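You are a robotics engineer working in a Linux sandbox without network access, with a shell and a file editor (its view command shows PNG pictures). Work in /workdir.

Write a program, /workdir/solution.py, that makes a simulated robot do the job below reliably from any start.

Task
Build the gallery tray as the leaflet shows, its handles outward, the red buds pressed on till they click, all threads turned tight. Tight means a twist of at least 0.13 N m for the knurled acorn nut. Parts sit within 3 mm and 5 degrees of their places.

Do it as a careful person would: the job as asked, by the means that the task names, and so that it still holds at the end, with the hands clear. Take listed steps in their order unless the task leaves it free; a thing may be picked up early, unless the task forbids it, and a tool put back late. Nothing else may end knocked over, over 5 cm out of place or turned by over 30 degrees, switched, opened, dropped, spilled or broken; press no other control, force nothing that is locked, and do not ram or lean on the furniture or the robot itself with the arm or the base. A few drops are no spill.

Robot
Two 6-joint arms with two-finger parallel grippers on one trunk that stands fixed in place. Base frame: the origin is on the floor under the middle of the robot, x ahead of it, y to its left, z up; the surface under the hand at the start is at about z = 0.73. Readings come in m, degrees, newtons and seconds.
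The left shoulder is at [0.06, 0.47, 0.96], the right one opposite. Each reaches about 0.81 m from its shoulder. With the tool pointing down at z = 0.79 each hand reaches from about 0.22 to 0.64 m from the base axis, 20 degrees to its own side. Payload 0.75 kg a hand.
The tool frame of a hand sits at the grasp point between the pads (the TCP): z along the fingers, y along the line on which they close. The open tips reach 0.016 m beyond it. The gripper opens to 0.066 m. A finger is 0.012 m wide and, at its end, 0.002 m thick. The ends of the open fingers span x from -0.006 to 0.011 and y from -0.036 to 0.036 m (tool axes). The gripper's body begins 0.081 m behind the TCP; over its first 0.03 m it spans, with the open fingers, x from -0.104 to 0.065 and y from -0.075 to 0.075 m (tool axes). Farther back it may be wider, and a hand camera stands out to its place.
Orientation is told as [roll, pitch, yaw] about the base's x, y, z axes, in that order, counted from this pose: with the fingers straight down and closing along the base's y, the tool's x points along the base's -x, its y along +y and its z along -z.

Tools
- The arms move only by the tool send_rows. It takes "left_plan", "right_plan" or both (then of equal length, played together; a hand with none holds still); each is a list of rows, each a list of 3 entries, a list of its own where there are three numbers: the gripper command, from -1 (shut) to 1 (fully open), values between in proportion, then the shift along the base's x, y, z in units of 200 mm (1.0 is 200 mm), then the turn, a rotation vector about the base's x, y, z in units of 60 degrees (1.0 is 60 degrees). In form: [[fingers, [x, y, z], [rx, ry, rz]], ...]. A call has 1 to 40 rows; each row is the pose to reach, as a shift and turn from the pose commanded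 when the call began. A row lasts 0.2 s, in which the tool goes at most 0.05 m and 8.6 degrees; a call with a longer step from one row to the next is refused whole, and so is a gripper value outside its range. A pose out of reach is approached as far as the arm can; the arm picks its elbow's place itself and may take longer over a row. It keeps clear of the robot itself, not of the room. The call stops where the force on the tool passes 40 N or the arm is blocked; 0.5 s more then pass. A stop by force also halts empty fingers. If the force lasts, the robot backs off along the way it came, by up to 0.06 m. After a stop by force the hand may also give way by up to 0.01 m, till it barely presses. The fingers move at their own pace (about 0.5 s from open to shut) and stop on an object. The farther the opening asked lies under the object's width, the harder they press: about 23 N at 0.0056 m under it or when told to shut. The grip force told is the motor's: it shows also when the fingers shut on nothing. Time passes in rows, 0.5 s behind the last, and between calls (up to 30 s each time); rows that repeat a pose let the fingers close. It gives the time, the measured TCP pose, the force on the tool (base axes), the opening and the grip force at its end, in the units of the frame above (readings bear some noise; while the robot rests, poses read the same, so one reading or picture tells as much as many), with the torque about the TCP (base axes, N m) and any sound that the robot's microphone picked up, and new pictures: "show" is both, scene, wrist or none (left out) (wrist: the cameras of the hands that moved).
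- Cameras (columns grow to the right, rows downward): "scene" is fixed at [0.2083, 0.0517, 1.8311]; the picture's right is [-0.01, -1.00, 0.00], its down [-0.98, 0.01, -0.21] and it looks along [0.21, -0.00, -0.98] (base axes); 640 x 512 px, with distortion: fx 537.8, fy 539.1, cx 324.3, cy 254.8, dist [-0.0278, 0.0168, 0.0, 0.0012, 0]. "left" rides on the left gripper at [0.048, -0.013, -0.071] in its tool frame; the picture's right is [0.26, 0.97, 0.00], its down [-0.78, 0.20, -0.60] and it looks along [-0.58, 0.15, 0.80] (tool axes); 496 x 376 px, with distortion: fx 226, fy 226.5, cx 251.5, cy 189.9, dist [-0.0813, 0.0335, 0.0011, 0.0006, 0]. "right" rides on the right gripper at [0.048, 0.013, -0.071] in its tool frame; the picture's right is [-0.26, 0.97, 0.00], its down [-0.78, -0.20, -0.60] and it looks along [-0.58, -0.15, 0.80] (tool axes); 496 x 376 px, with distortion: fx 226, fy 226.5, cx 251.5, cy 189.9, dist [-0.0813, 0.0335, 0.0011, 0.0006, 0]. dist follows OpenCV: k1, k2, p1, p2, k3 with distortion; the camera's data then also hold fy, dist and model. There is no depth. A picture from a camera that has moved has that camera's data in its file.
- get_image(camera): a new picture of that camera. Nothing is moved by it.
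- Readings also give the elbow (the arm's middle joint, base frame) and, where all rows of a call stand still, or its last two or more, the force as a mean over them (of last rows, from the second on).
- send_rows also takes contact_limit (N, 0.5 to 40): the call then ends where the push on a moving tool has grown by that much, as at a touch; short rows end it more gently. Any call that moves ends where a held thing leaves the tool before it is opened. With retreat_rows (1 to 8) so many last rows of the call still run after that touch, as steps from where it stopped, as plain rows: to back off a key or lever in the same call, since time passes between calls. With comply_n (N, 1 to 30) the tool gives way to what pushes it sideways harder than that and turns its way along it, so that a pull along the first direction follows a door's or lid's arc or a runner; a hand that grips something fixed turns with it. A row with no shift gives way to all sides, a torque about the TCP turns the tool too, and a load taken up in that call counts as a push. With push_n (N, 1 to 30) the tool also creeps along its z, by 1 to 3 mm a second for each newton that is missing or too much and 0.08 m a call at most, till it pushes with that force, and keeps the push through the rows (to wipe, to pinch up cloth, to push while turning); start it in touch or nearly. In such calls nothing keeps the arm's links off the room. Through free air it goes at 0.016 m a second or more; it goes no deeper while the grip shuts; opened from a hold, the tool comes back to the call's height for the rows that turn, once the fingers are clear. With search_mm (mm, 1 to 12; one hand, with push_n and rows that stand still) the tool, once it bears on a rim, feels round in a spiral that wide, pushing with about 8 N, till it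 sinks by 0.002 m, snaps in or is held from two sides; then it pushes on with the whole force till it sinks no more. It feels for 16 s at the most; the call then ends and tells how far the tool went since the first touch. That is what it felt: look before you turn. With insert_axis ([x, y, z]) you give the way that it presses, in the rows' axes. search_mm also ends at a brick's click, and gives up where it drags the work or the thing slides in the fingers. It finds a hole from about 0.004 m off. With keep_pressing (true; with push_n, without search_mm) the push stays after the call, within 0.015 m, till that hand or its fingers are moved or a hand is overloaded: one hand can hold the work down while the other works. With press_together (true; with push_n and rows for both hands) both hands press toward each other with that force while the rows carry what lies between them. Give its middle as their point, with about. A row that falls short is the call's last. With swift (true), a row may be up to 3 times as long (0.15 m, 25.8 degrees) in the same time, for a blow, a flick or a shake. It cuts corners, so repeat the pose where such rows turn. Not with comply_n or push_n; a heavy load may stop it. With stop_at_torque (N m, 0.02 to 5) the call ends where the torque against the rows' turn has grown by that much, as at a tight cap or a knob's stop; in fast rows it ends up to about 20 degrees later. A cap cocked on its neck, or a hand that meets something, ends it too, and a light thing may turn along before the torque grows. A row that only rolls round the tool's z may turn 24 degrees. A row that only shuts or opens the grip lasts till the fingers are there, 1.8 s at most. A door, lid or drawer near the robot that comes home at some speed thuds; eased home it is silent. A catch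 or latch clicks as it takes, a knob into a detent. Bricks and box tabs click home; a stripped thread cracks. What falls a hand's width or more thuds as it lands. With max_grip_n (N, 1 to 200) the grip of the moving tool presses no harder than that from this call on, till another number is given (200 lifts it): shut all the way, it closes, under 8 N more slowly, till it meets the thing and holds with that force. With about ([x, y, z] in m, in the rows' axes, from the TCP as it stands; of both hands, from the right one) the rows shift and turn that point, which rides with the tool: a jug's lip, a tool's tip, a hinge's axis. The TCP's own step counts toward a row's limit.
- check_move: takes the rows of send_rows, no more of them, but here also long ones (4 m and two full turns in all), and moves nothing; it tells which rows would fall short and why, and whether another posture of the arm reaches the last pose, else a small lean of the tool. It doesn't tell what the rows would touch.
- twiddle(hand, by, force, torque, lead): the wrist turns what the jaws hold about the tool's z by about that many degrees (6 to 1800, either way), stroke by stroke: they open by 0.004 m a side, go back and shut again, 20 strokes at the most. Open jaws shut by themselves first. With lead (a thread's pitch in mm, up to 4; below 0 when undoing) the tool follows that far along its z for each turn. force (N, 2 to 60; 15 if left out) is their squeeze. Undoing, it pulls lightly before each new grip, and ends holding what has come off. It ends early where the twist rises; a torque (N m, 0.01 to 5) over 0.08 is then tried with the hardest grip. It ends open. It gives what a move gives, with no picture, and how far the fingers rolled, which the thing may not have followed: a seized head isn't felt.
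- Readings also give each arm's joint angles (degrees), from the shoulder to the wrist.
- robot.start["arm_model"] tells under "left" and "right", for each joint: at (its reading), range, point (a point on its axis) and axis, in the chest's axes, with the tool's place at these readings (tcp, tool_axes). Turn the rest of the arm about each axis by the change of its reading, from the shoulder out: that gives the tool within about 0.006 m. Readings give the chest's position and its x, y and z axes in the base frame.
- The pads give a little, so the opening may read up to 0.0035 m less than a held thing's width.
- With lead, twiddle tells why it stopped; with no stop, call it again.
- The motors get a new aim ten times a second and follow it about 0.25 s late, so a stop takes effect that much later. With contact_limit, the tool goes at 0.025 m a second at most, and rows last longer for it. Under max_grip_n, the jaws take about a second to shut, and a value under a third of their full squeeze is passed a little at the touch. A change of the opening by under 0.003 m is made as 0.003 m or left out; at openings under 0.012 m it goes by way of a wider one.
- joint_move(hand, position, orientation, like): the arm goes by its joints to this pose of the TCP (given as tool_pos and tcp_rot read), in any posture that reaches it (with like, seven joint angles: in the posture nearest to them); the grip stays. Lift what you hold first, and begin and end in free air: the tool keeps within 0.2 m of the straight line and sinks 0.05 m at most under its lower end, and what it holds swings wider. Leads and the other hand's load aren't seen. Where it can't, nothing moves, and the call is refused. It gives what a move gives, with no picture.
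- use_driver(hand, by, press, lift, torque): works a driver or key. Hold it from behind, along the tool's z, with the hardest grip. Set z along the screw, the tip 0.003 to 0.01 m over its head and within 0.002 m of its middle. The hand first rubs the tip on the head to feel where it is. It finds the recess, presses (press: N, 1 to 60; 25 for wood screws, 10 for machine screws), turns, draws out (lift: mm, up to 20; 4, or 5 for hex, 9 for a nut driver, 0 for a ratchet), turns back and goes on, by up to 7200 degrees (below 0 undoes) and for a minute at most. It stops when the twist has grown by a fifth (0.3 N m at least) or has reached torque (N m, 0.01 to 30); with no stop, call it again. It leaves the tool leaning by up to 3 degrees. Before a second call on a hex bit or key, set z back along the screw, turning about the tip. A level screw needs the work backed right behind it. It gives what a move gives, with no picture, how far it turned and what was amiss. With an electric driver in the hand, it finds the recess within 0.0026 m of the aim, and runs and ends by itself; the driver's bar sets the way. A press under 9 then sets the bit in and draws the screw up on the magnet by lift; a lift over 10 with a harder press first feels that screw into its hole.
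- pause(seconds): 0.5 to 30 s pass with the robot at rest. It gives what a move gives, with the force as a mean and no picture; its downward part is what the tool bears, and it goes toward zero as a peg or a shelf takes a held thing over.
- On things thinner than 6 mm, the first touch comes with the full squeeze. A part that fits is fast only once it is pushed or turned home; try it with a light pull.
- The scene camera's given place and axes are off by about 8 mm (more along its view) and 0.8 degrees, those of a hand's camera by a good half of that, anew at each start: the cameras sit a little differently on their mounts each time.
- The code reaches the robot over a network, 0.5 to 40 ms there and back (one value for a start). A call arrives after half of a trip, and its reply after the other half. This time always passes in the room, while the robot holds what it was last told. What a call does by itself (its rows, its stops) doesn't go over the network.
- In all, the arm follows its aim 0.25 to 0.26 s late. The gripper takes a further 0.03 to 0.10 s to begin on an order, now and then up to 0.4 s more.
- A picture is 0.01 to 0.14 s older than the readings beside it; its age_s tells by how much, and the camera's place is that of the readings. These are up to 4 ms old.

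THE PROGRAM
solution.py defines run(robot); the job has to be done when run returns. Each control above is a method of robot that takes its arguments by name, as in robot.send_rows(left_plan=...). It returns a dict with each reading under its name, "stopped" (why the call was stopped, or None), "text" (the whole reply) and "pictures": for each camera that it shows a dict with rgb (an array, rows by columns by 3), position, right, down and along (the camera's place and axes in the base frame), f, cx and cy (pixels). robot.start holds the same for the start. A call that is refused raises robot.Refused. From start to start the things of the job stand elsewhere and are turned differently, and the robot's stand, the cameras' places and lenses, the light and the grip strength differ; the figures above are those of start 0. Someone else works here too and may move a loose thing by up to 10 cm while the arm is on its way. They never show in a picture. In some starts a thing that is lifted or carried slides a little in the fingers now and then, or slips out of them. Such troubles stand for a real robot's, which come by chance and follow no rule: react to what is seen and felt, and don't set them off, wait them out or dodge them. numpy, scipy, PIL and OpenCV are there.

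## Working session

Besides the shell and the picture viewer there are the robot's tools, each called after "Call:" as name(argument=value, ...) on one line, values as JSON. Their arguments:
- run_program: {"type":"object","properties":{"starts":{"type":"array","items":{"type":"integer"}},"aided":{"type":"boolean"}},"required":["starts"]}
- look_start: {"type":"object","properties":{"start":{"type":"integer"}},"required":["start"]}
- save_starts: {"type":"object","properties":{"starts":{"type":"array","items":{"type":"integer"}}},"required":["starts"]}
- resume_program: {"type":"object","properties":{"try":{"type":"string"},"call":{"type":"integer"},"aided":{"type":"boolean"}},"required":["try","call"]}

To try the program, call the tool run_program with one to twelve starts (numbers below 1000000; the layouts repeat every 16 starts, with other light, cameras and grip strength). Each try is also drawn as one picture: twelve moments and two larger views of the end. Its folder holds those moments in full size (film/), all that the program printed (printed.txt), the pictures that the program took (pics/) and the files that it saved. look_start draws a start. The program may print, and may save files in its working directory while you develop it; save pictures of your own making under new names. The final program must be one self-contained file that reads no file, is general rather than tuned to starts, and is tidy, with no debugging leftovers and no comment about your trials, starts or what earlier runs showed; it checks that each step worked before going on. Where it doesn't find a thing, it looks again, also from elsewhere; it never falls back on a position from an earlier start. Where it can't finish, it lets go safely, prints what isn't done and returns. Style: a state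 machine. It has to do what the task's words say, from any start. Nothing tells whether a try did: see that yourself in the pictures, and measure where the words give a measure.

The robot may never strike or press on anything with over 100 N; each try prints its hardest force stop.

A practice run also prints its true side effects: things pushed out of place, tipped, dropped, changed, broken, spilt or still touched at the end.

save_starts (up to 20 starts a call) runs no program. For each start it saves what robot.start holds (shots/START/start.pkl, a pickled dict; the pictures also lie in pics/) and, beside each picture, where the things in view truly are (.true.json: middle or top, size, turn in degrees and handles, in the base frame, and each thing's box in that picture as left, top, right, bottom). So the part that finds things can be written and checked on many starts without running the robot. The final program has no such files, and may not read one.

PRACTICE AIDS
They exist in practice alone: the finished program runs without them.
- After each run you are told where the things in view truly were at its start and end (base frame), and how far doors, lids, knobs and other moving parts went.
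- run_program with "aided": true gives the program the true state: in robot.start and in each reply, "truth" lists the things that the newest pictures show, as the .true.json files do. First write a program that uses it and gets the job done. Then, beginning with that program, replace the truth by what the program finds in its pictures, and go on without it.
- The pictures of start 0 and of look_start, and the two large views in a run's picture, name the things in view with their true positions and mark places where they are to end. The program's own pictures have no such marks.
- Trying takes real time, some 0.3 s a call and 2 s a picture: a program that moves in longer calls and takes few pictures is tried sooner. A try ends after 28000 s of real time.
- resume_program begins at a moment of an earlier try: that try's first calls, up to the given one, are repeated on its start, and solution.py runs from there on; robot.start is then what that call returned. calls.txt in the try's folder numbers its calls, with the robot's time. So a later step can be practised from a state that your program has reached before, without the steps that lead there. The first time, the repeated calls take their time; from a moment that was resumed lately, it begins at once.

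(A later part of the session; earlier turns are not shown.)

```bash
cd /workdir && cat src/f_plan.py
```

```text
# ---------------------------------------------------------------- planning

Grip = namedtuple('Grip', 'cost R p pad closing width hold')
TIP = np.array([4.2, 0, 16.2]) * MM
# Large parts: where they are pinched (mm), along which own axis, how wide they are there and the fingers open (mm).
PINCHES = {
    'frame': [((0, 72 * s, 45), 1, 5.2, 22) for s in (1, -1)],
    'plate': [((0, 91.5 * s, 2.6), 1, 2.1, 14) for s in (1, -1)] + [((131.5 * s, 0, 3.5), 0, 2.1, 16) for s in (1, -1)],
    'rail': [((0, 71.8 * s, 1), 1, 14.6, 26) for s in (1, -1)] + [((114.6 * s, 0, 1), 0, 20.4, 32) for s in (1, -1)],
    'handle': [((0, 0, 1.5), 0, 19.2, 25.5)] + [((0, 42 * s, 1.5), 0, 19.2, 28) for s in (1, -1)],
}
# Heavy parts: the least and the most (degrees) by which they droop from the pinch, as the grip is strong or weak.
DROOP = {'frame': (4, 9), 'plate': (1, 23), 'rail': (0, 2)}
# Small parts: the height on their axis (mm) that meets this point of the pads (tool axes, mm), to move or to mount them.
MOVING_HOLD = {'baluster': (15, (4.5, 0, 11)), 'nut': (9, (4.5, 0, 11)), 'rosette': (4, (4.2, 0, 13)),
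               'bud': (8, (4.5, 0, 11))}
MOUNTING_HOLD = {'baluster': (20, (3, 0, 11)), 'nut': (7, (.5, 0, 11)), 'rosette': (4, (4, 0, 13.3)),
                 'bud': (7, (3, 0, 11))}
RIGHTS_ITSELF = {'baluster': 18, 'nut': 28, 'rosette': 28, 'bud': 24}
STROKE = 158 * DEG
STUD_REACH = .576
BODY_FACE = np.array([(x, y, -80) for x in (-100, -60, -20, 20, 60) for y in (-70, -25, 25, 70)]
                     + [(65, y, -59) for y in (-25, 25)]) * MM
MAP_CORNER, MAP_STEP, MAP_SHAPE = np.array([0, -.9]), 3 * MM, (340, 620)


def gripper_gap(points, opening):
    """How far points (tool axes) stay from the fingers and from the gripper's body and camera."""
    if not len(points):
        return 1.
    x, y, z = points.T / MM
    back, out = 16.2 - z, abs(y) - opening / 2 / MM
    fingers = np.max([-back, back - 100, .94 * (-.7 - .364 * back - x), .98 * (x - 9.1 - .19 * back), -out,
                      .92 * (out - 2.05 - .433 * back)], 0)
    body = np.max([z + 81, -104 - x, x - 65, abs(y) - 75], 0)
    camera = np.max([z + 60, abs(x - 50) - 22, abs(y) - 36], 0)
    return min(fingers.min(), body.min() - 4, camera.min() - 4) * MM


def gripper_corners(opening):
    """Eight corners of the fingers, then those of the body and the camera, in the tool's axes."""
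    half = opening / 2 / MM
    return np.array([(x, side * y, z) for x, y, z in (
        (-.7, half + 1, 16.2), (9.1, half + 1, 16.2), (-4, half + 6, 7), (11, half + 6, 7), (68, 75, -77),
        (-107, 75, -77), (75, 36, -56)) for side in (1, -1)]) * MM


def pointing(closing, pitch, down=-UP):
    """The tool's axes with the fingers closing along a direction and pitched about it."""
    z = turn(closing * pitch) @ down
    return np.c_[np.cross(closing, z), closing, z]


def upright(thing):
    return tilt_of(thing.R) < 9 * DEG or thing.kind in ('baluster', 'rosette') and tilt_of(thing.R) > 171 * DEG


def drooped(R, p, pad, degrees):
    """A part's pose after it has drooped from the point where it is pinched."""
    sag = turn(unit(np.cross(UP, p - pad)) * degrees * DEG)
    return sag @ R, pad + sag @ (p - pad)


def cells_of(points):
    cells = np.clip(((points[..., :2] - MAP_CORNER) / MAP_STEP).round().astype('i4'), 0, np.array(MAP_SHAPE) - 1)
    return cells[..., 0], cells[..., 1]


def hull_of(points):
    return cv2.convexHull(np.stack(cells_of(points)[::-1], 1).astype('i4'))


def gap_map(outlines):
    """A function that tells how far points stay, seen from above, from the hulls of these sets of points."""
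    free = np.ones(MAP_SHAPE, 'u1')
    for points in outlines:
        cv2.fillConvexPoly(free, hull_of(points), 0)
    gaps = cv2.distanceTransform(free, cv2.DIST_L2, 5) * MAP_STEP
    return lambda points: gaps[cells_of(points)]


def footprint(kind, step=.02):
    """Points all over a large part's plan."""
    low, high = CLOUDS[kind].min(0), CLOUDS[kind].max(0)
    xs, ys = (np.linspace(low[k], high[k], int((high[k] - low[k]) / step) + 2) for k in (0, 1))
    return np.array([(x, y, 0) for x in xs for y in ys])


class Obstacles:
    """Points on the things that a hand has to keep clear of, and a map of their heights."""

    def __init__(self, clouds):
        self.points = np.concatenate(clouds + [np.zeros((0, 3))])
        heights = np.full(MAP_SHAPE, MAT_TOP)
        np.maximum.at(heights, cells_of(self.points), self.points[:, 2])
        self.heights = cv2.dilate(heights, np.ones((11, 11)))

    def under_body(self, Rs, ps):
        """For tool poses, how far the gripper's body stays above everything."""
        points = (BODY_FACE @ Rs.transpose(0, 2, 1)) + ps[:, None]
        return (points[..., 2] - self.heights[cells_of(points)]).min(1)


class Planner:
    """Chooses grips, places and viewpoints that are in reach and clear of everything known."""

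    def __init__(self, world, builder):
        self.world, self.builder = world, builder
        self.kept_free = {}

    def mat_axes(self):
        """The mat's axes with x to the robot's right and y away from it."""
        R = rot_z(heading(self.world.mat.R[:, 0]))
        return R if R[0, 1] > 0 else rot_z(np.pi) @ R

    def mat_grid(self, half_length, half_width, step):
        xs, ys = (np.linspace(-half, half, int(2 * half / step) + 1) for half in (half_length, half_width))
        return np.array([(x, y, 0) for x in xs for y in ys]) @ self.mat_axes().T + [*self.world.mat.p[:2], MAT_TOP]

    def span(self, p):
        """The level distance of points from the building arm's shoulder."""
        return np.linalg.norm((p - self.builder.shoulder)[..., :2], axis=-1)

    def obstacles(self, without=None):
        return Obstacles([t.cloud() for t in self.world.known() if t is not without])

    def crowding(self, R, p, width, points, wanted=6 * MM):
        """The cost of a tool pose for what it comes close to; infinite where it collides."""
        corners = gripper_corners(width) @ R.T + p
        above = corners[:, 2] - self.world.floor_at(corners, 1.5 * MM)
        gap = gripper_gap((points[(abs(points - p) < .17).all(1)] - p) @ R, width)
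        if above[8:].min() < 0 or above[:8].min() < -2 * MM or gap < min(wanted - 4 * MM, -3 * MM):
            return np.inf
        x, y, z = ((np.r_[corners, [p - .27 * R[:, 2]]] - self.world.mat.p) @ self.mat_axes()).T
        outside = max((y - BOARD[1] - .04 - .4 * z).max(), abs(x).max() - BOARD[0] - .125, 0)
        return (.6 * max(wanted - gap, 0) / (6 * MM) + 2 * (gap < wanted - 5 * MM) + 50 * outside
                + .3 * max(1 - above[8:].min() / .015, 0))

    def off_the_floor(self, grip):
        """The grip, raised a little if the fingertips need that."""
        corners = gripper_corners(grip.width)[:8] @ grip.R.T + grip.p
        lift = np.clip((self.world.floor_at(corners, 1.5 * MM) + .7 * MM - corners[:, 2]).max(), 0, 3 * MM)
        return grip._replace(cost=grip.cost + 100 * lift, p=grip.p + lift * UP)

    def small_grips(self, thing, mounting):
        height, pad = (MOUNTING_HOLD if mounting else MOVING_HOLD)[thing.kind]
        hold, axis = 2 * RADIUS[thing.kind], UP if upright(thing) else thing.R[:, 2]
        at = thing.middle + axis * (height * MM - HEIGHT[thing.kind] / 2)
        if upright(thing):
            closings = [level(angle * DEG) for angle in range(0, 360, 15)]
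            pitches = (0,) if mounting else (0, 14, -14, 26, -26, 36, -36, 45, -45)
        else:
            closings = [] if mounting else [side * unit(np.cross(UP, axis)) for side in (1, -1)]
            pitches = range(-48, 49, 6)
        for closing in closings:
            for pitch in pitches:
                R = pointing(closing, pitch * DEG)
                for spare, cost in ((13 * MM, 0), (7 * MM, .4)):
                    yield Grip(cost + (pitch / 80) ** 2, R, at - R @ pad * MM, at, closing, hold + spare, hold)
        if not mounting and abs(axis[2]) < .6 and thing.kind != 'rosette':
            hold = HEIGHT[thing.kind]
            for closing in (axis, -axis):
                for pitch in (0, 14, -14, 26, -26):
                    R = pointing(unit(closing * [1, 1, 0]), pitch * DEG)
                    yield Grip(1 + abs(pitch) / 60, R, thing.middle - R @ pad * MM, thing.middle, closing,
                               hold + 10 * MM, hold)

    def large_grips(self, thing, pinches, leans=(0,)):
        R, p = thing.pose()
        pad = np.array([3, 0, -4]) * MM if thing.kind == 'frame' else TIP
        for place, axis, hold, width in pinches:
            at = p + R @ place * MM
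            for side in (1, -1):
                for pitch in (0, 8, -8, 16, -16, 24, -24, 32, -32)[:5 if thing.kind == 'plate' else 9]:
                    for lean in leans:
                        tool = turn(unit(np.cross(UP, at - p)) * lean * DEG) @ pointing(side * R[:, axis], pitch * DEG,
                                                                                        -R[:, 2])
                        cost = (pitch / (12 if thing.kind == 'plate' else 28)) ** 2 + lean / 40
                        cost += .7 * (thing.kind == 'handle' and place[1] != 0)
                        lift = UP * 4.9 * MM * abs(np.sin(pitch * DEG))
                        yield Grip(cost, tool, at + lift - tool @ pad, at, side * R[:, axis], width * MM, hold * MM)

    def grips(self, thing, mounting):
        if thing.kind in RADIUS:
            return self.small_grips(thing, mounting)
        return self.large_grips(thing, PINCHES[thing.kind][:2 if thing.kind == 'plate' or thing.kind == 'rail'
                                                           and mounting else None])

    def best_pick(self, thing, hands, grips, goals):
        """The cheapest (cost, hand, grip) that can take the thing and bring it to one of the goals, or None."""
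        obstacles, grips = self.obstacles(thing), list(grips)
        if not grips:
            return None
        Rs, ps = np.array([g.R for g in grips]), np.array([g.p for g in grips])
        options = [(cost + grip.cost, hand, grip) for hand in hands for cost, grip in zip(
            hand.effort(Rs, ps, hand.joints) + hand.effort(Rs, ps + .1 * UP) / 2, grips) if cost < np.inf]
        best, least = (np.inf,), goals.least if goals else 0
        for cost, hand, grip in sorted(options, key=lambda option: option[0]):
            if cost + least >= best[0]:
                break
            grip = self.off_the_floor(grip._replace(cost=cost))
            cost = grip.cost + self.crowding(grip.R, grip.p, grip.width, obstacles.points)
            start = hand.solve(grip.R, grip.p)
            if thing.kind == 'frame':
                cost += max(72 - hand.solve(grip.R, grip.p + .06 * UP)[2] / DEG, 0) / 14
            if thing.kind == 'handle':
                loop = thing.cloud()[CLOUDS['handle'][:, 2] > 10 * MM]
                cost += 600 * max(2 * MM - gripper_gap((loop - grip.p) @ grip.R, grip.width), 0)
            if cost + least < best[0]:
                if goals:
                    poses = [drooped(*thing.pose(), grip.pad, degrees) for degrees in DROOP.get(thing.kind, [0])]
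                    cost += max(self.best_goal(hand, grip.R.T @ R, (p - grip.p) @ grip.R, grip.hold, goals, start,
                                               obstacles)[0] for R, p in poses)
                best = (cost, hand, grip) if cost < best[0] else best
        return best if best[0] < np.inf else None

    def best_goal(self, hand, own_R, own_p, hold, goals, start, obstacles):
        """The cheapest of the goals for a thing held like this: cost, the tool's pose and the goal's index."""
        Rs, ps, costs = goals.tool_poses(own_R, own_p)
        lowest = (Rs[:, 2] @ gripper_corners(hold)[8:].T).min(1) + ps[:, 2]
        costs, best = np.where(lowest > MAT_TOP, costs, np.inf), (np.inf, None, None, None)
        open_ = np.flatnonzero(costs < np.inf)
        costs[open_] += hand.effort(Rs[open_], ps[open_], start)
        open_ = np.flatnonzero(costs < np.inf)
        costs[open_] += hand.effort(Rs[open_], ps[open_] + goals.rise * UP) / 2
        costs[open_] += 150 * np.maximum(4 * MM - obstacles.under_body(Rs[open_], ps[open_]), 0)
        for index in np.argsort(costs)[:40]:
            if costs[index] < best[0]:
                cost = costs[index] + self.crowding(Rs[index], ps[index], hold + goals.spare, obstacles.points,
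                                                    goals.gap)
                best = (cost, Rs[index], ps[index], index) if cost < best[0] else best
        return best

    def free_places(self, thing, preference, choosy=True):
        """Goals for putting a thing down on the mat; preference(turn, middles) tells what each costs."""
        small, obstacles = thing.kind in RADIUS, self.obstacles(thing)
        kept = [outline for name, outline in self.kept_free.items() if choosy and thing.kind not in ('frame', name)]
        gap_at = gap_map([t.cloud() for t in self.world.known() if t is not thing] + kept)
        middle = (CLOUDS[thing.kind].min(0) + CLOUDS[thing.kind].max(0)) / 2
        spots, Rs, ps, costs = self.mat_grid(*(BOARD - .02), .02), [], [], []
        for posture, posture_cost in self.postures(thing):
            for yaw in range(0, 360, 15):
                R = rot_z(yaw * DEG) @ posture
                origins = spots - (R @ middle) * [1, 1, 0] - UP * (CLOUDS[thing.kind] @ R[2]).min()
                if small:
                    gap, inside = gap_at(spots) - .014, self.world.inside_mat(spots) - .012
                else:
                    gap = gap_at(origins[:, None] + footprint(thing.kind) @ R.T).min(1)
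                    feet = FEET['frame'] * .9 if thing.kind == 'rail' else FEET[thing.kind]
                    inside = self.world.inside_mat(origins[:, None] + feet @ R.T).min(1) - .006
                cost = posture_cost + preference(R, spots) + 25 * np.maximum(.03 - gap, 0) + 20 * np.maximum(
                    .015 - inside, 0) + .3 * np.linalg.norm(spots - thing.p, axis=1)
                if small and abs(R[2, 2]) < .3:
                    cost += self.righting_effort(R[:, 2], spots, obstacles)
                good = np.flatnonzero((gap > .007) & (inside > 0))
                ranks = np.unique((np.linspace(0, 1, 45 if small else 150) ** 2 * len(good)).astype(int))[:-1]
                good = good[np.argsort(cost[good])[ranks]]
                Rs.append(np.broadcast_to(R, (len(good), 3, 3)))
                ps.append(origins[good])
                costs.append(cost[good])
        return Goals(*map(np.concatenate, (Rs, ps, costs)), spare=(6 if thing.kind == 'handle' else 10) * MM)

    def postures(self, thing):
        """The ways up in which a thing may be put down, with their costs; a small part may lean toward the hand."""
        if thing.kind not in RADIUS:
            return [(self.mat_axes(), 0.)]
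        axis, approach = thing.R[:, 2], thing.parent.R[:, 2] if thing.parent else -UP
        postures = []
        for end in (axis, -axis) if thing.kind in ('baluster', 'rosette') else (axis,):
            righting = swing(end, UP)
            relief = turn_of(swing(righting @ approach, -UP))
            tilts = [tilt for tilt in np.linspace(0, RIGHTS_ITSELF[thing.kind], 4) if tilt * DEG <= norm(relief) < 2.8]
            postures += [(turn(unit(relief) * tilt * DEG) @ righting @ thing.R, tilt / 30) for tilt in tilts]
        if thing.kind != 'rosette' and abs(axis @ approach) < .9:
            lying = swing(axis, level(heading(axis if abs(axis[2]) < .7 else -approach * axis[2])))
            postures.append((lying @ thing.R, 2.5))
        return postures

    def righting_effort(self, axis, spots, obstacles):
        """The cost of taking a part that lies at these spots from beyond its tip, so as to stand it up."""
        costs = []
        for side in (1, -1):
            R = pointing(side * unit(np.cross(UP, axis)), side * 40 * DEG)
            ps = spots + 9 * MM * UP - R @ TIP * .7
            room = obstacles.under_body(np.broadcast_to(R, (len(ps), 3, 3)), ps)
            costs.append(self.builder.effort(R, ps) + 150 * np.maximum(6 * MM - room, 0))
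        return np.minimum(np.min(costs, 0), 3)

    def handy(self, kind):
        """The preference for places from which the building arm can go on with a part."""
        def preference(R, middles):
            if kind == 'rail':
                span = np.minimum(*(self.span(middles + side * .072 * R[:, 1]) for side in (1, -1)))
            else:
                span = self.span(middles)
            return 8 * np.maximum(span - .5, 0) + 25 * np.maximum(span - .565, 0) + 5 * np.maximum(.33 - span, 0)

        return preference

    def seat_goals(self, frame, seats):
        """Goals for mounting a part on one of these seats. A nut's lets the wrist make a whole stroke; with the
        plate, a stud ends in the finger's hollow back."""
        Rs, ps, owners = [], [], []
        for seat in seats:
            p = frame.p + frame.R @ seat.p
            turns = [frame.R @ R for R in seat.turns]
            if seat.kind in RADIUS:
                turns = [frame.R @ rot_z(yaw * DEG) @ DOWN for yaw in range(0, 360, 15)]
            if seat.kind == 'nut':
                turns = [turns[0] @ rot_z(self.builder.solve(turns[0], p)[5] - STROKE + 8 * DEG)]
            Rs, ps, owners = Rs + turns, ps + [p] * len(turns), owners + [seat] * len(turns)
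        goals = Goals(Rs, ps, [seat.failures for seat in owners], seat.top - seat.p[2] + .03, 6 * MM,
                      (-12 if seat.kind == 'plate' else 1) * MM, seat.kind in RADIUS)
        goals.seats = owners
        return goals

    def plate_effort(self, R, p):
        """The cost of lowering the plate on to a frame with these axes at these places."""
        costs = []
        for out in (R[:, 1], -R[:, 1]):
            for closing, pitch in product((out, -out), (0, 8, -8, 16, -16)):
                tools = [turn(np.cross(UP, out) * degrees * DEG) @ pointing(closing, pitch * DEG)
                         for degrees in DROOP['plate']]
                efforts = [sum(self.builder.effort(tool, p + out * .0915 + z * UP - tool @ TIP) for z in (.025, .115))
                           for tool in tools]
                costs.append(np.maximum(*efforts) + (pitch / 30) ** 2)
        return np.min(costs, 0)

    def stud_span(self, R, p):
        return self.span(p[..., None, :] + np.c_[STUDS, np.zeros(6)] * MM @ R.T).max(-1)

    def footing(self, R, p):
        return self.world.inside_mat(p[..., None, :] + FEET['frame'] @ R.T).min(-1)

    def takes_plate(self, frame):
        """Whether the frame stands on the mat, along it, where the plate can be lowered on to it."""
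        R, p = frame.pose()
        others = [t.cloud() for t in self.world.loose('rail')]
        return (self.footing(R, p) > 0 and abs(R[:, 0] @ self.mat_axes()[:, 0]) > .92 and self.plate_effort(R, p) < .55
                and gap_map(others)(p + footprint('plate') @ R.T).min() > 4 * MM)

    def blockers(self, way):
        hull = hull_of(way)
        return [t for t in self.world.loose('handle', *RADIUS) if max(
            cv2.pointPolygonTest(hull, (float(y), float(x)), True) for (y, x), in hull_of(t.cloud())) > -6 * MM / MAP_STEP]

    def way(self, *poses):
        """The outline that the plate, with the fingers at its ends, sweeps between these poses."""
        outline = np.array([(x * a, y * b, 0) for x, y in ((137, 97), (158, 15)) for a in (1, -1) for b in (1, -1)])
        return np.concatenate([p + outline * MM @ R.T for R, p in poses])

    def staging_place(self, frame):
        """Where the frame is to take the plate."""
        if self.takes_plate(frame):
            return frame.pose()
        R, spots = self.mat_axes(), self.mat_grid(*(BOARD - .02), .02)
        gap = gap_map([t.cloud() for t in self.world.loose('plate', 'rail')])(spots[:, None] + footprint('plate') @ R.T)
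        costs = 2 * self.plate_effort(R, spots) + 3 * self.stud_span(R, spots) + 40 * np.maximum(.012 - gap.min(1), 0)
        costs[(self.footing(R, spots) < 8 * MM) | (gap.min(1) <= 0)] = np.inf
        best = min(np.argsort(costs)[:40], key=lambda k: costs[k] + .35 * len(self.blockers(self.way((R, spots[k])))))
        return R, spots[best]

    def workable(self, frame):
        return self.stud_span(*frame.pose()) < STUD_REACH and self.footing(*frame.pose()) > 0

    def building_place(self, start):
        """Where the tray is to be built: on the mat, with every stud in easy reach, and little in the way there."""
        R, spots = self.mat_axes(), self.mat_grid(*(BOARD - .02), .01)
        spans = self.stud_span(R, spots)
        costs = (15 * np.maximum(spans - .535, 0) + 100 * np.maximum(spans - .562, 0)
                 + 6 * abs((spots - start[1]) @ R[:, 1]) + 60 * np.maximum(.022 - self.footing(R, spots), 0))
        best = min(np.argsort(costs)[:50],
                   key=lambda k: costs[k] + .3 * len(self.blockers(self.way(start, (R, spots[k])))))
        return R, spots[best]

    def relay_place(self, tray):
        """The outline of the place where the right hand is to lay the rail for the left one."""
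        R, spots, plan = self.mat_axes(), self.mat_grid(*(BOARD - [.115, .075]), .015), footprint('rail')
        gap_at = gap_map([self.way(tray), self.kept_free.get('battens', tray[1][None])])
        gap = gap_at(spots[:, None] + plan @ R.T).min(1)
        stretch = self.span((spots + .115 * R[:, 0]) * [1, -1, 1])
        costs = self.handy('rail')(R, spots) + 10 * np.maximum(stretch - .56, 0) + 60 * np.maximum(.025 - gap, 0)
        outlines = {k: spots[k] + plan * 1.1 @ R.T for k in np.argsort(costs)[:40]}
        return outlines[min(outlines, key=lambda k: costs[k] + .3 * len(self.blockers(outlines[k])))]

    def viewpoint(self, hand, target, distance, lowest, sight=-UP, keep_off=np.zeros((0, 3))):
        """A tool pose that shows the target clear of the fingers, as nearly along sight as may be; or None."""
        Rs = np.array([rot_z(yaw * DEG) @ rot_y(-pitch * DEG) @ DOWN for yaw in range(0, 360, 15)
                       for pitch in (-25, -12, 0, 12, 25, 38)])
        sights = Rs @ unit(np.array([-.25, .05 * -hand.sign, .96]))
        ps = target - sights * distance - Rs @ hand.camera.own_p
        ps[:, 2] = np.maximum(ps[:, 2], lowest - (Rs[:, 2] @ gripper_corners(WIDE_OPEN).T).min(1))
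        costs = hand.effort(Rs, ps, hand.joints) + 1.2 * np.linalg.norm(sights - sight, axis=1)
        costs[abs((ps - self.world.mat.p) @ self.mat_axes()[:, 0]) > BOARD[0]] = np.inf
        for index in np.argsort(costs)[:60]:
            R, p = Rs[index], ps[index]
            if costs[index] < np.inf and gripper_gap((keep_off - p) @ R, WIDE_OPEN) > .04 and self.crowding(
                    R, p, WIDE_OPEN, keep_off[:0]) < .5:
                return R, p
        return None


class Goals:
    """Poses at which a carried thing may end, with their costs. rise is how far above them it must get too,
    spare how much wider the fingers open there, gap the room that they should have."""

    def __init__(self, Rs, ps, costs, rise=.1, spare=10 * MM, gap=6 * MM, of_tool=False):
        self.Rs, self.ps, self.costs = np.array(Rs), np.array(ps), np.array(costs, float)
        self.rise, self.spare, self.gap, self.of_tool = rise, spare, gap, of_tool
        self.least = self.costs.min(initial=np.inf)

    def tool_poses(self, own_R, own_p):
        Rs = self.Rs if self.of_tool else self.Rs @ own_R.T
        return Rs, self.ps - Rs @ own_p, self.costs


class Seat:
    """The place of one part on the frame (its axes, mm), with the part's own holes and the studs' height there."""

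    def __init__(self, kind, at, height, turns=(0,), holes=((0, 0),)):
        self.kind, self.p, self.turns = kind, np.array([*at, height]) * MM, [rot_z(a * DEG) for a in turns]
        self.holes = np.c_[holes, np.zeros(len(holes))] * MM
        self.top = (75.6 if at in MIDDLE_STUDS else 78) * MM
        self.part, self.fast, self.failures = None, kind not in ('nut', 'bud'), 0

    @property
    def done(self):
        return bool(self.part) and self.fast


def tray_seats():
    return ([Seat('plate', (0, 0), 22, (0, 180), STUDS)] + [Seat('baluster', at, 24.2) for at in STUDS]
            + [Seat('rail', (0, 0), 54, (0, 180), STUDS)]
            + [Seat('handle', (x, 0), 62, (yaw,), ((0, 45), (0, -45))) for x, yaw in ((112, 0), (-112, 180))]
            + [Seat('nut', at, 70) for at in CORNER_STUDS] + [Seat('rosette', at, 62) for at in MIDDLE_STUDS]
            + [Seat('bud', at, 70) for at in MIDDLE_STUDS])
```

```bash
cd /workdir && cat src/d_world.py
```

```text
# ---------------------------------------------------------------- what is where

def doubt(sideways, upward, tilt, yaw):
    """A pose's covariance in the base's axes from spreads in mm and degrees."""
    return np.diag(np.array([sideways * MM, sideways * MM, upward * MM, tilt * DEG, tilt * DEG, yaw * DEG]) ** 2)


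def carried(jacobian, lever):
    """The Jacobian of a pose that rides on another at this lever."""
    return np.r_[jacobian[:3] - skew(lever) @ jacobian[3:], jacobian[3:]]


def doubt_about(axes, lever, shifts, turns):
    """The covariance of a pose that may shift (mm) along these axes and turn (degrees) about a point at -lever."""
    J = carried(np.kron(np.eye(2), axes), lever) * np.r_[np.array(shifts) * MM, np.array(turns) * DEG]
    return J @ J.T


class Thing:
    """A rigid thing whose pose is held relative to its parent: the base (None), a hand or the frame."""

    def __init__(self, world, kind, R, p, covariance, parent=None):
        self.world, self.kind, self.slots = world, kind, world.take_slots(6)
        self.lost, self.failures, self.misfits = False, 0, 0
        self.put(R, p, covariance, parent)

    def put(self, R, p, covariance, parent=None):
        base_R, base_p = parent.pose() if parent else (np.eye(3), np.zeros(3))
        self.parent, self.own_R, self.own_p = parent, base_R.T @ R, (p - base_p) @ base_R
        self.world.covariance[self.slots] = self.world.covariance[:, self.slots] = 0
        self.loosen(covariance)

    def loosen(self, covariance):
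        axes = np.kron(np.eye(2), self.parent.R if self.parent else np.eye(3))
        self.world.covariance[np.ix_(self.slots, self.slots)] += axes.T @ covariance @ axes

    def pose(self):
        if not self.parent:
            return self.own_R, self.own_p
        R, p = self.parent.pose()
        return R @ self.own_R, p + R @ self.own_p

    @property
    def R(self):
        return self.pose()[0]

    @property
    def p(self):
        return self.pose()[1]

    @property
    def middle(self):
        R, p = self.pose()
        return p + R[:, 2] * HEIGHT.get(self.kind, 0) / 2

    def model(self):
        return (self.kind, *self.pose())

    def cloud(self):
        R, p = self.pose()
        return CLOUDS[self.kind] @ R.T + p

    def jacobian(self):
        if self.parent:
            R = self.parent.R
            J = carried(self.parent.jacobian(), R @ self.own_p)
        else:
            R, J = np.eye(3), np.zeros((6, len(self.world.covariance)))
        J[:, self.slots] += np.kron(np.eye(2), R)
        return J

    def correct(self, change):
        self.own_p, self.own_R = self.own_p + change[:3], turn(change[3:]) @ self.own_R


class World:
    """One Kalman filter over the arms' errors, the cameras' mounts and the poses of all things."""

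    def __init__(self):
        self.covariance, self.corrected = np.zeros((300, 300)), np.zeros(300)
        self.free_slots = list(range(300))
        self.hands, self.things, self.mat, self.last_seen = [], [], None, {}

    def take_slots(self, count):
        taken, self.free_slots = self.free_slots[:count], self.free_slots[count:]
        return taken

    def add(self, kind, R, p, covariance):
        self.things.append(Thing(self, kind, R, p, covariance))
        return self.things[-1]

    def forget(self, thing):
        if thing.kind in RADIUS or thing.kind == 'handle':
            if thing in self.things:
                self.things.remove(thing)
                self.free_slots += thing.slots
        thing.lost, thing.misfits, self.last_seen[thing.kind] = True, 0, thing.p
        if thing.parent in self.hands:
            thing.put(*thing.pose(), doubt(0, 0, 0, 0))

    def known(self, *kinds):
        return [t for t in self.things if (t.kind in kinds or not kinds) and not t.lost
                and not (t.parent and t.parent.lost)]

    def loose(self, *kinds):
        return [t for t in self.known(*kinds) if not t.parent]

    def inside_mat(self, p):
        """How far points lie within the mat's edges."""
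        return (BOARD - abs((p - self.mat.p) @ self.mat.R)[..., :2]).min(-1)

    def floor_at(self, p, margin=0.):
        """The height of the plate, the mat or the table under points; plate and mat count as wider by margin."""
        floor = np.where(self.inside_mat(p) > -margin, MAT_TOP, TABLE_TOP)
        for plate in self.known('plate'):
            if plate.parent not in self.hands:
                own = (p - plate.p) @ plate.R
                height = plate.p[2] + own[..., :2] @ plate.R[2, :2] + 2.2 * MM
                floor = np.where((abs(own[..., :2]) < np.array([.132, .092]) + margin).all(-1), height, floor)
        return floor

    def rest(self, thing):
        """If the thing stands with all its foot on the mat or on the table, it is level and at that height."""
        R, p = thing.pose()
        inside = self.inside_mat(FEET[thing.kind] @ R.T + p)
        floor = MAT_TOP if inside.min() > 0 else TABLE_TOP if inside.max() < -2 * MM else np.inf
        if abs(p[2] - floor) < 3 * MM and tilt_of(R) < (12 if thing.kind in RADIUS else 3) * DEG:
            information = np.diag([(.3 * MM) ** -2] + [((.6 if thing.kind in RADIUS else .1) * DEG) ** -2] * 2)
            self.measure(thing.jacobian()[2:5], information, information @ [floor - p[2], *np.cross(R[:, 2], UP)[:2]])

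    def measure(self, J, information, pull):
        cross = self.covariance @ J.T
        gain = cross @ np.linalg.inv(np.eye(len(J)) + information @ J @ cross)
        self.covariance -= gain @ information @ cross.T
        self.covariance = (self.covariance + self.covariance.T) / 2
        self.correct(gain @ pull)

    def correct(self, change):
        self.corrected += change
        for node in self.hands + [h.camera for h in self.hands] + self.things + [self.mat] * bool(self.mat):
            node.correct(change[node.slots])

    @contextmanager
    def looking_back(self):
        """Afterwards the hands stand again as they do now, whichever earlier views were entered."""
        now = [(hand, hand.joints, hand.opening) for hand in self.hands]
        try:
            yield
        finally:
            for hand, joints, opening in now:
                hand.stand_at(joints, opening)

    def enter(self, view):
        """Sets the view's hand as it stood when the picture was taken."""
        view.hand.stand_at(view.joints, view.opening)
        view.R, view.eye = view.hand.camera.pose()

    def models(self, view, without=None):
        things = [t for t in self.known() + view.hand.fingers if t is not without]
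        return [t.model() for t in things if t.kind not in RADIUS or view.shows(t.middle, -60)]

    def relative(self, view, thing):
        """The Jacobian and the covariance of a thing's pose as the camera sees it."""
        J = thing.jacobian() - carried(view.hand.camera.jacobian(), thing.p - view.eye)
        return J, J @ self.covariance @ J.T + doubt(.03, .03, .02, .02)

    def track(self, view, thing):
        """Measures a known thing in the view; follows it if it was nudged and forgets it if it is gone."""
        view.R, view.eye = view.hand.camera.pose()
        small, fixed = thing.kind in RADIUS, thing is self.mat or thing in view.hand.fingers
        J, spread = self.relative(view, thing)
        others, reach = self.models(view, thing), .33 if small else .5
        fit = Fit(view, thing.model(), spread, others, reach)
        if not fit.size:
            return fit
        root = thing.parent if thing.kind in ('plate', 'rail') and isinstance(thing.parent, Thing) else thing
        if (fit.share < .6 or fit.strain > 22) and not fixed and not isinstance(root.parent, Thing):
            nudge = doubt(4, 3, 12, 20) if small else doubt(4, 4, 5, 3) if root.parent else doubt(6, .5, .4, 3)
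            second = Fit(view, thing.model(), spread + nudge, others, reach)
            if second.share > max(.6, fit.share + (.12 if fit.strain < 22 else -.05)) and second.size > 8:
                root.loosen(nudge)
                fit = second
            fit.present = max(fit.present, second.present if second.share > .45 else 0)
        fit.taken = fit.share > .5 and fit.strain < 40
        if fit.taken:
            self.measure(J, fit.information, fit.pull)
        elif small and not thing.parent and fit.present < .25 and fit.size > 10:
            self.forget(thing)
        return fit

    def judge(self, thing, fits):
        """Forgets a large part if its place is bare, or if view after view disagrees with it and all that it bears."""
        fits = [fit for t, fit in fits.items() if thing in (t, t.parent) and t.kind not in RADIUS]
        size, agreeing, bare = np.sum([[f.size, f.size * f.share, f.size * f.bare] for f in fits] + [[0, 0, 0]], 0)
        if size > (45 if thing.kind == 'handle' else 90):
            thing.misfits = 0 if agreeing > .45 * size else thing.misfits + (agreeing < .3 * size)
            if agreeing < .25 * size and bare > .55 * size or thing.misfits > 2:
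                self.forget(thing)

    def observe(self, view):
        """Takes in all that a view shows; returns the fit of each thing in it."""
        self.enter(view)
        order = ['finger+', 'finger-', 'mat', 'plate', 'rail', 'frame', 'handle']
        things = sorted(view.hand.fingers + [self.mat] + self.known(),
                        key=lambda t: (t.parent is view.hand and t.kind in COUNT, (order + [t.kind]).index(t.kind)))
        fits = {t: self.track(view, t) for t in things
                if (t.kind not in RADIUS or view.shows(t.middle, -10)) and not (t.lost or t.parent and t.parent.lost)}
        self.enter(view)
        if not any(hand.held and hand.held.kind in LARGE[:3] for hand in self.hands):
            for thing in self.loose(*LARGE):
                self.judge(thing, fits)
        for thing in self.loose(*RADIUS):
            if thing in fits and fits[thing].size and fits[thing].share < .85 and norm(thing.p - view.eye) < .26:
                self.reconsider(view, thing)
        for kind in RADIUS:
            self.spot(view, kind)
        for thing in self.loose(*FEET):
            self.rest(thing)
        return {t: fit for t, fit in fits.items() if fit.size}

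    def resting_poses(self, kind, eye, ray):
        """The poses, with their doubts, in which a small part whose middle lies on this ray may rest."""
        def at_height(z):
            return eye + ray * (z - eye[2]) / ray[2]

        floors = {round(float(self.floor_at(at_height(MAT_TOP + z * MM), margin * MM)), 3)
                  for z, margin in ((8, -10), (8, 10), (32, -5))}
        spread = doubt(3, 1.5 * len(floors), 5 * len(floors), 12)
        axes = [UP] + [np.sin(tilt * DEG) * level(angle * DEG) + np.cos(tilt * DEG) * UP
                       for tilt in RESTING_TILTS[kind]
                       for angle in range(0, 180 if tilt == 90 and kind in ('baluster', 'rosette') else 360, 30)]
        for axis in axes:
            R = swing(UP, axis)
            rise = -((CLOUDS[kind] - UP * HEIGHT[kind] / 2) @ R[2]).min()
            for floor in floors:
                yield R, at_height(floor + rise) - axis * HEIGHT[kind] / 2, spread

    def guess(self, view, kind, pixel, others, rival=None):
        """The best pose of a small part near this pixel, with its doubt; None if none fits or beats the rival."""
        ray = view.rays(pixel)[0]
        distance = (MAT_TOP + 8 * MM - view.eye[2]) / min(ray[2], -1e-3)
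        if not .05 < distance < .36 or self.inside_mat(view.eye + ray * distance) < -.14:
            return None
        half = int(view.focal[0] / 2 * .017 / distance / (ray @ view.R[:, 2]) ** 1.5) + 2
        slide = half // 2
        cells = np.round((pixel - .5) / 2).astype(int) + np.stack(np.meshgrid(*[np.arange(-half - slide,
                                                                                         half + slide + 1)] * 2), -1)
        held = np.clip(cells, 0, view.size // 2 - 1)
        rays = view.rays(cells * 2 + .5).reshape(*cells.shape[:2], 3)
        chances = view.chances[:, held[..., 1], held[..., 0]]
        small = [m for m in others if m[0] in RADIUS]
        hidden = (cells != held).any(-1) | (cast(small, view.eye, rays.reshape(-1, 3))[2] >= 0).reshape(cells.shape[:2])
        classes, own = CLASSES[kind] + [HOLE], chances[CLASSES[kind]].sum(0)
        gains = np.stack([np.where(hidden, -.3, np.log((chances[c] + .15 * own + .7 * chances[FINGER] + .03)
                                                       / (1.03 - own - .5 * chances[HOLE]))) for c in classes], -1)

        def painted(R, p, window):
            met = cast([(kind, R, p)], view.eye, window.reshape(-1, 3))[1].reshape(window.shape[:2])
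            return (met[..., None] == classes).astype('f4')

        ranked = []
        for R, p, spread in self.resting_poses(kind, view.eye, ray):
            scores = cv2.matchTemplate(gains.astype('f4'), painted(R, p, rays[slide:-slide, slide:-slide]),
                                       cv2.TM_CCORR)
            row, column = np.unravel_index(scores.argmax(), scores.shape)
            before, after = rays[half + slide, half + slide], rays[half + row, half + column]
            drop = p[2] + R[2, 2] * HEIGHT[kind] / 2 - view.eye[2]
            ranked.append((scores.max(), R, p + drop * (after / after[2] - before / before[2]), spread))
        ranked.sort(key=lambda entry: -entry[0])
        best, result = (painted(*rival, rays) * gains).sum() * 1.04 if rival else 0, None
        for _, R, p, spread in ranked[:3]:
            fit = Fit(view, (kind, R, p), spread, others)
            score = (painted(fit.R, fit.p, rays) * gains).sum() - fit.strain * 2
            if fit.share > .6 and fit.size > 9 and score > max(best, 0):
                best, result = score, (fit.R, fit.p, spread)
        return result

    def reconsider(self, view, thing):
        better = self.guess(view, thing.kind, view.project(thing.middle), self.models(view, thing), thing.pose())
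        if better:
            thing.put(*better)
            self.track(view, thing)

    def spot(self, view, kind):
        """Adds the small parts of this kind that the view shows and no known thing explains."""
        mask = np.isin(view.labels, CLASSES[kind])
        mask |= (view.labels == HOLE) & (cv2.dilate(mask.astype('u1'), np.ones((7, 7))) > 0)
        for _ in range(8):
            if len(rows) < 20:
                return
            explaining = [t.model() for t in self.known('handle', *RADIUS)]
            mask[rows, columns] = cast(explaining, view.eye, view.rays(np.c_[columns, rows] * 2 + .5))[2] < 0
            depth = cv2.GaussianBlur(cv2.distanceTransform(np.pad(mask, 1).astype('u1'), cv2.DIST_L2, 3), (0, 0), 1.5)
            if depth.max() < 1.6:
                return
            row, column = np.array(np.unravel_index(depth.argmax(), depth.shape)) - 1
            found = self.guess(view, kind, np.array([column, row]) * 2 + .5, self.models(view))
            if found and len(self.free_slots) > 30:
                middle = found[1] + found[0][:, 2] * HEIGHT[kind] / 2
                for old in self.loose(*RADIUS):
                    if norm(old.middle - middle) < 12 * MM:
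                        self.forget(old)
                self.track(view, self.add(kind, *found))
            rows, columns = np.ogrid[:mask.shape[0], :mask.shape[1]]
            mask &= np.hypot(rows - row, columns - column) > 1.5 * depth.max() + 1

    def plan_view(self, views, layers, step):
        """For each (class, height) a map from above, over all views: 1 where it shows, -1 where it doesn't."""
        x, y = np.meshgrid(np.arange(.05, .9, step), np.arange(-.75, .85, step), indexing='ij')
        maps = []
        for wanted, height in layers:
            points, total, weight = np.stack([x, y, np.full(x.shape, height)], -1), 0, .15
            for view in views:
                self.enter(view)
                cells = ((view.project(points) - .5) / 2).astype('f4')
                against = view.chances[OTHER] + (wanted != MAT) * view.chances[MAT]
                near = view.shows(points) * np.minimum(.3 / np.linalg.norm(points - view.eye, axis=-1), 1) ** 4
                pro, contra = (cv2.remap(m, cells, None, cv2.INTER_LINEAR) for m in (view.chances[wanted], against))
                total, weight = total + near * (pro - contra), weight + near * (pro + contra)
            maps.append(total / weight)
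        return np.dstack(maps).astype('f4'), np.array([x[0, 0], y[0, 0]])

    def match(self, kind, views, layers, floor, step, yaws):
        """The level pose at which a large part fits the views best, and the share of it that they confirm."""
        evidence, corner = self.plan_view(views, [(c, floor + z) for c, z in layers], step)
        for thing in self.known(kind):
            for x, y in (thing.cloud()[:, :2] - corner) / step:
                cv2.circle(evidence, (int(y), int(x)), 2, (0,) * 4, -1)
        half = int(np.linalg.norm(CLOUDS[kind][:, :2], axis=1).max() / step) + 1
        x, y = np.mgrid[-half:half + 1, -half:half + 1] * step
        rays = unit(np.c_[x.ravel(), y.ravel(), np.full(x.size, -3.)])
        met = cast([(kind, np.eye(3), np.zeros(3))], 3 * UP, rays)[1].reshape(x.shape)
        stencil = (met[..., None] == [c for c, _ in layers]).astype('f4')
        evidence, best = np.pad(evidence, ((half, half), (half, half), (0, 0))), (-1,)
        for yaw in yaws:
            turned = cv2.warpAffine(stencil, cv2.getRotationMatrix2D((half, half), yaw, 1), x.shape)
            scores = cv2.matchTemplate(evidence, turned.reshape(stencil.shape), cv2.TM_CCORR) / stencil.sum()
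            if scores.max() > best[0]:
                best = scores.max(), rot_z(yaw * DEG), np.r_[
                    corner + step * np.array(np.unravel_index(scores.argmax(), scores.shape)), floor]
        return best

    def calibrate(self, views):
        """Finds the mat and the large parts in the first views and, by them, the errors of arms and cameras."""
        score, R, p = self.match('mat', views, [(MAT, 0)], MAT_TOP, 8 * MM, range(0, 180, 3))
        if score < .25:
            return False
        self.mat = Thing(self, 'mat', R, p, doubt(20, .1, .03, 2))
        start = self.covariance.copy()
        lasting = [slot for hand in self.hands for slot in hand.slots[:9] + hand.camera.slots]
        for round_ in range(6):
            if round_ >= 3:
                self.locate_missing(views)
            self.covariance = start.copy()
            for thing in self.things:
                thing.loosen(doubt(6, 4, 2.5, 2))
            drift = np.linalg.solve(start[np.ix_(lasting, lasting)], self.corrected[lasting])
            for view in views:
                self.enter(view)
                for thing in view.hand.fingers + [self.mat] + self.known():
                    self.track(view, thing)
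            self.correct(-self.covariance[:, lasting] @ drift)
        return True

    def locate_missing(self, views):
        for kind in LARGE:
            while sum(t.kind == kind and not t.lost for t in self.things) < COUNT[kind] and self.locate(kind, views):
                pass

    def locate(self, kind, views):
        """Looks in the views for a large part that isn't known; returns whether it found one."""
        layers = {'frame': [(FRAME_TOP, 22 * MM)], 'plate': [(FLOOR, 2.5 * MM)], 'rail': [(RAIL_TOP, 12 * MM)],
                  'handle': [(HANDLE_TOP, 8 * MM), (LOOP, 23 * MM)]}[kind]
        yaws = range(0, 360, 8) if kind == 'handle' else range(0, 180, 4)
        old = next((t for t in self.things if t.kind == kind and t.lost), None)
        load = [t for t in self.things if t.kind == 'plate' and old and t.parent is old]
        if load:
            score, R, p = self.match('plate', views, [(FLOOR, 24 * MM)], MAT_TOP, 3 * MM, yaws)
            R = R if R[:, 0] @ old.R[:, 0] > 0 else rot_z(np.pi) @ R
        else:
            floors = [MAT_TOP] + [MAT_TOP + .025, MAT_TOP + .05, MAT_TOP + .075] * bool(old)
            score, R, p = max((self.match(kind, views, layers, floor, 3 * MM, yaws) for floor in floors),
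                              key=lambda found: found[0])
        if score < .2:
            return False
        spread = doubt(6, 8, 5, 3) if old else doubt(4, 4, 4 if kind == 'handle' else 2.5, 3)
        thing = old or self.add(kind, R, p, spread)
        thing.lost = False
        for _ in range(2):
            thing.put(R, p, spread)
            fits = []
            for view in sorted(views, key=lambda v: norm(v.eye - p)):
                self.enter(view)
                fits += [self.track(view, t) for t in load + [thing]]
            R, p = thing.pose()
        if sum(f.size * f.share for f in fits) < max(.5 * sum(f.size for f in fits), 40):
            self.forget(thing)
        return not thing.lost
```

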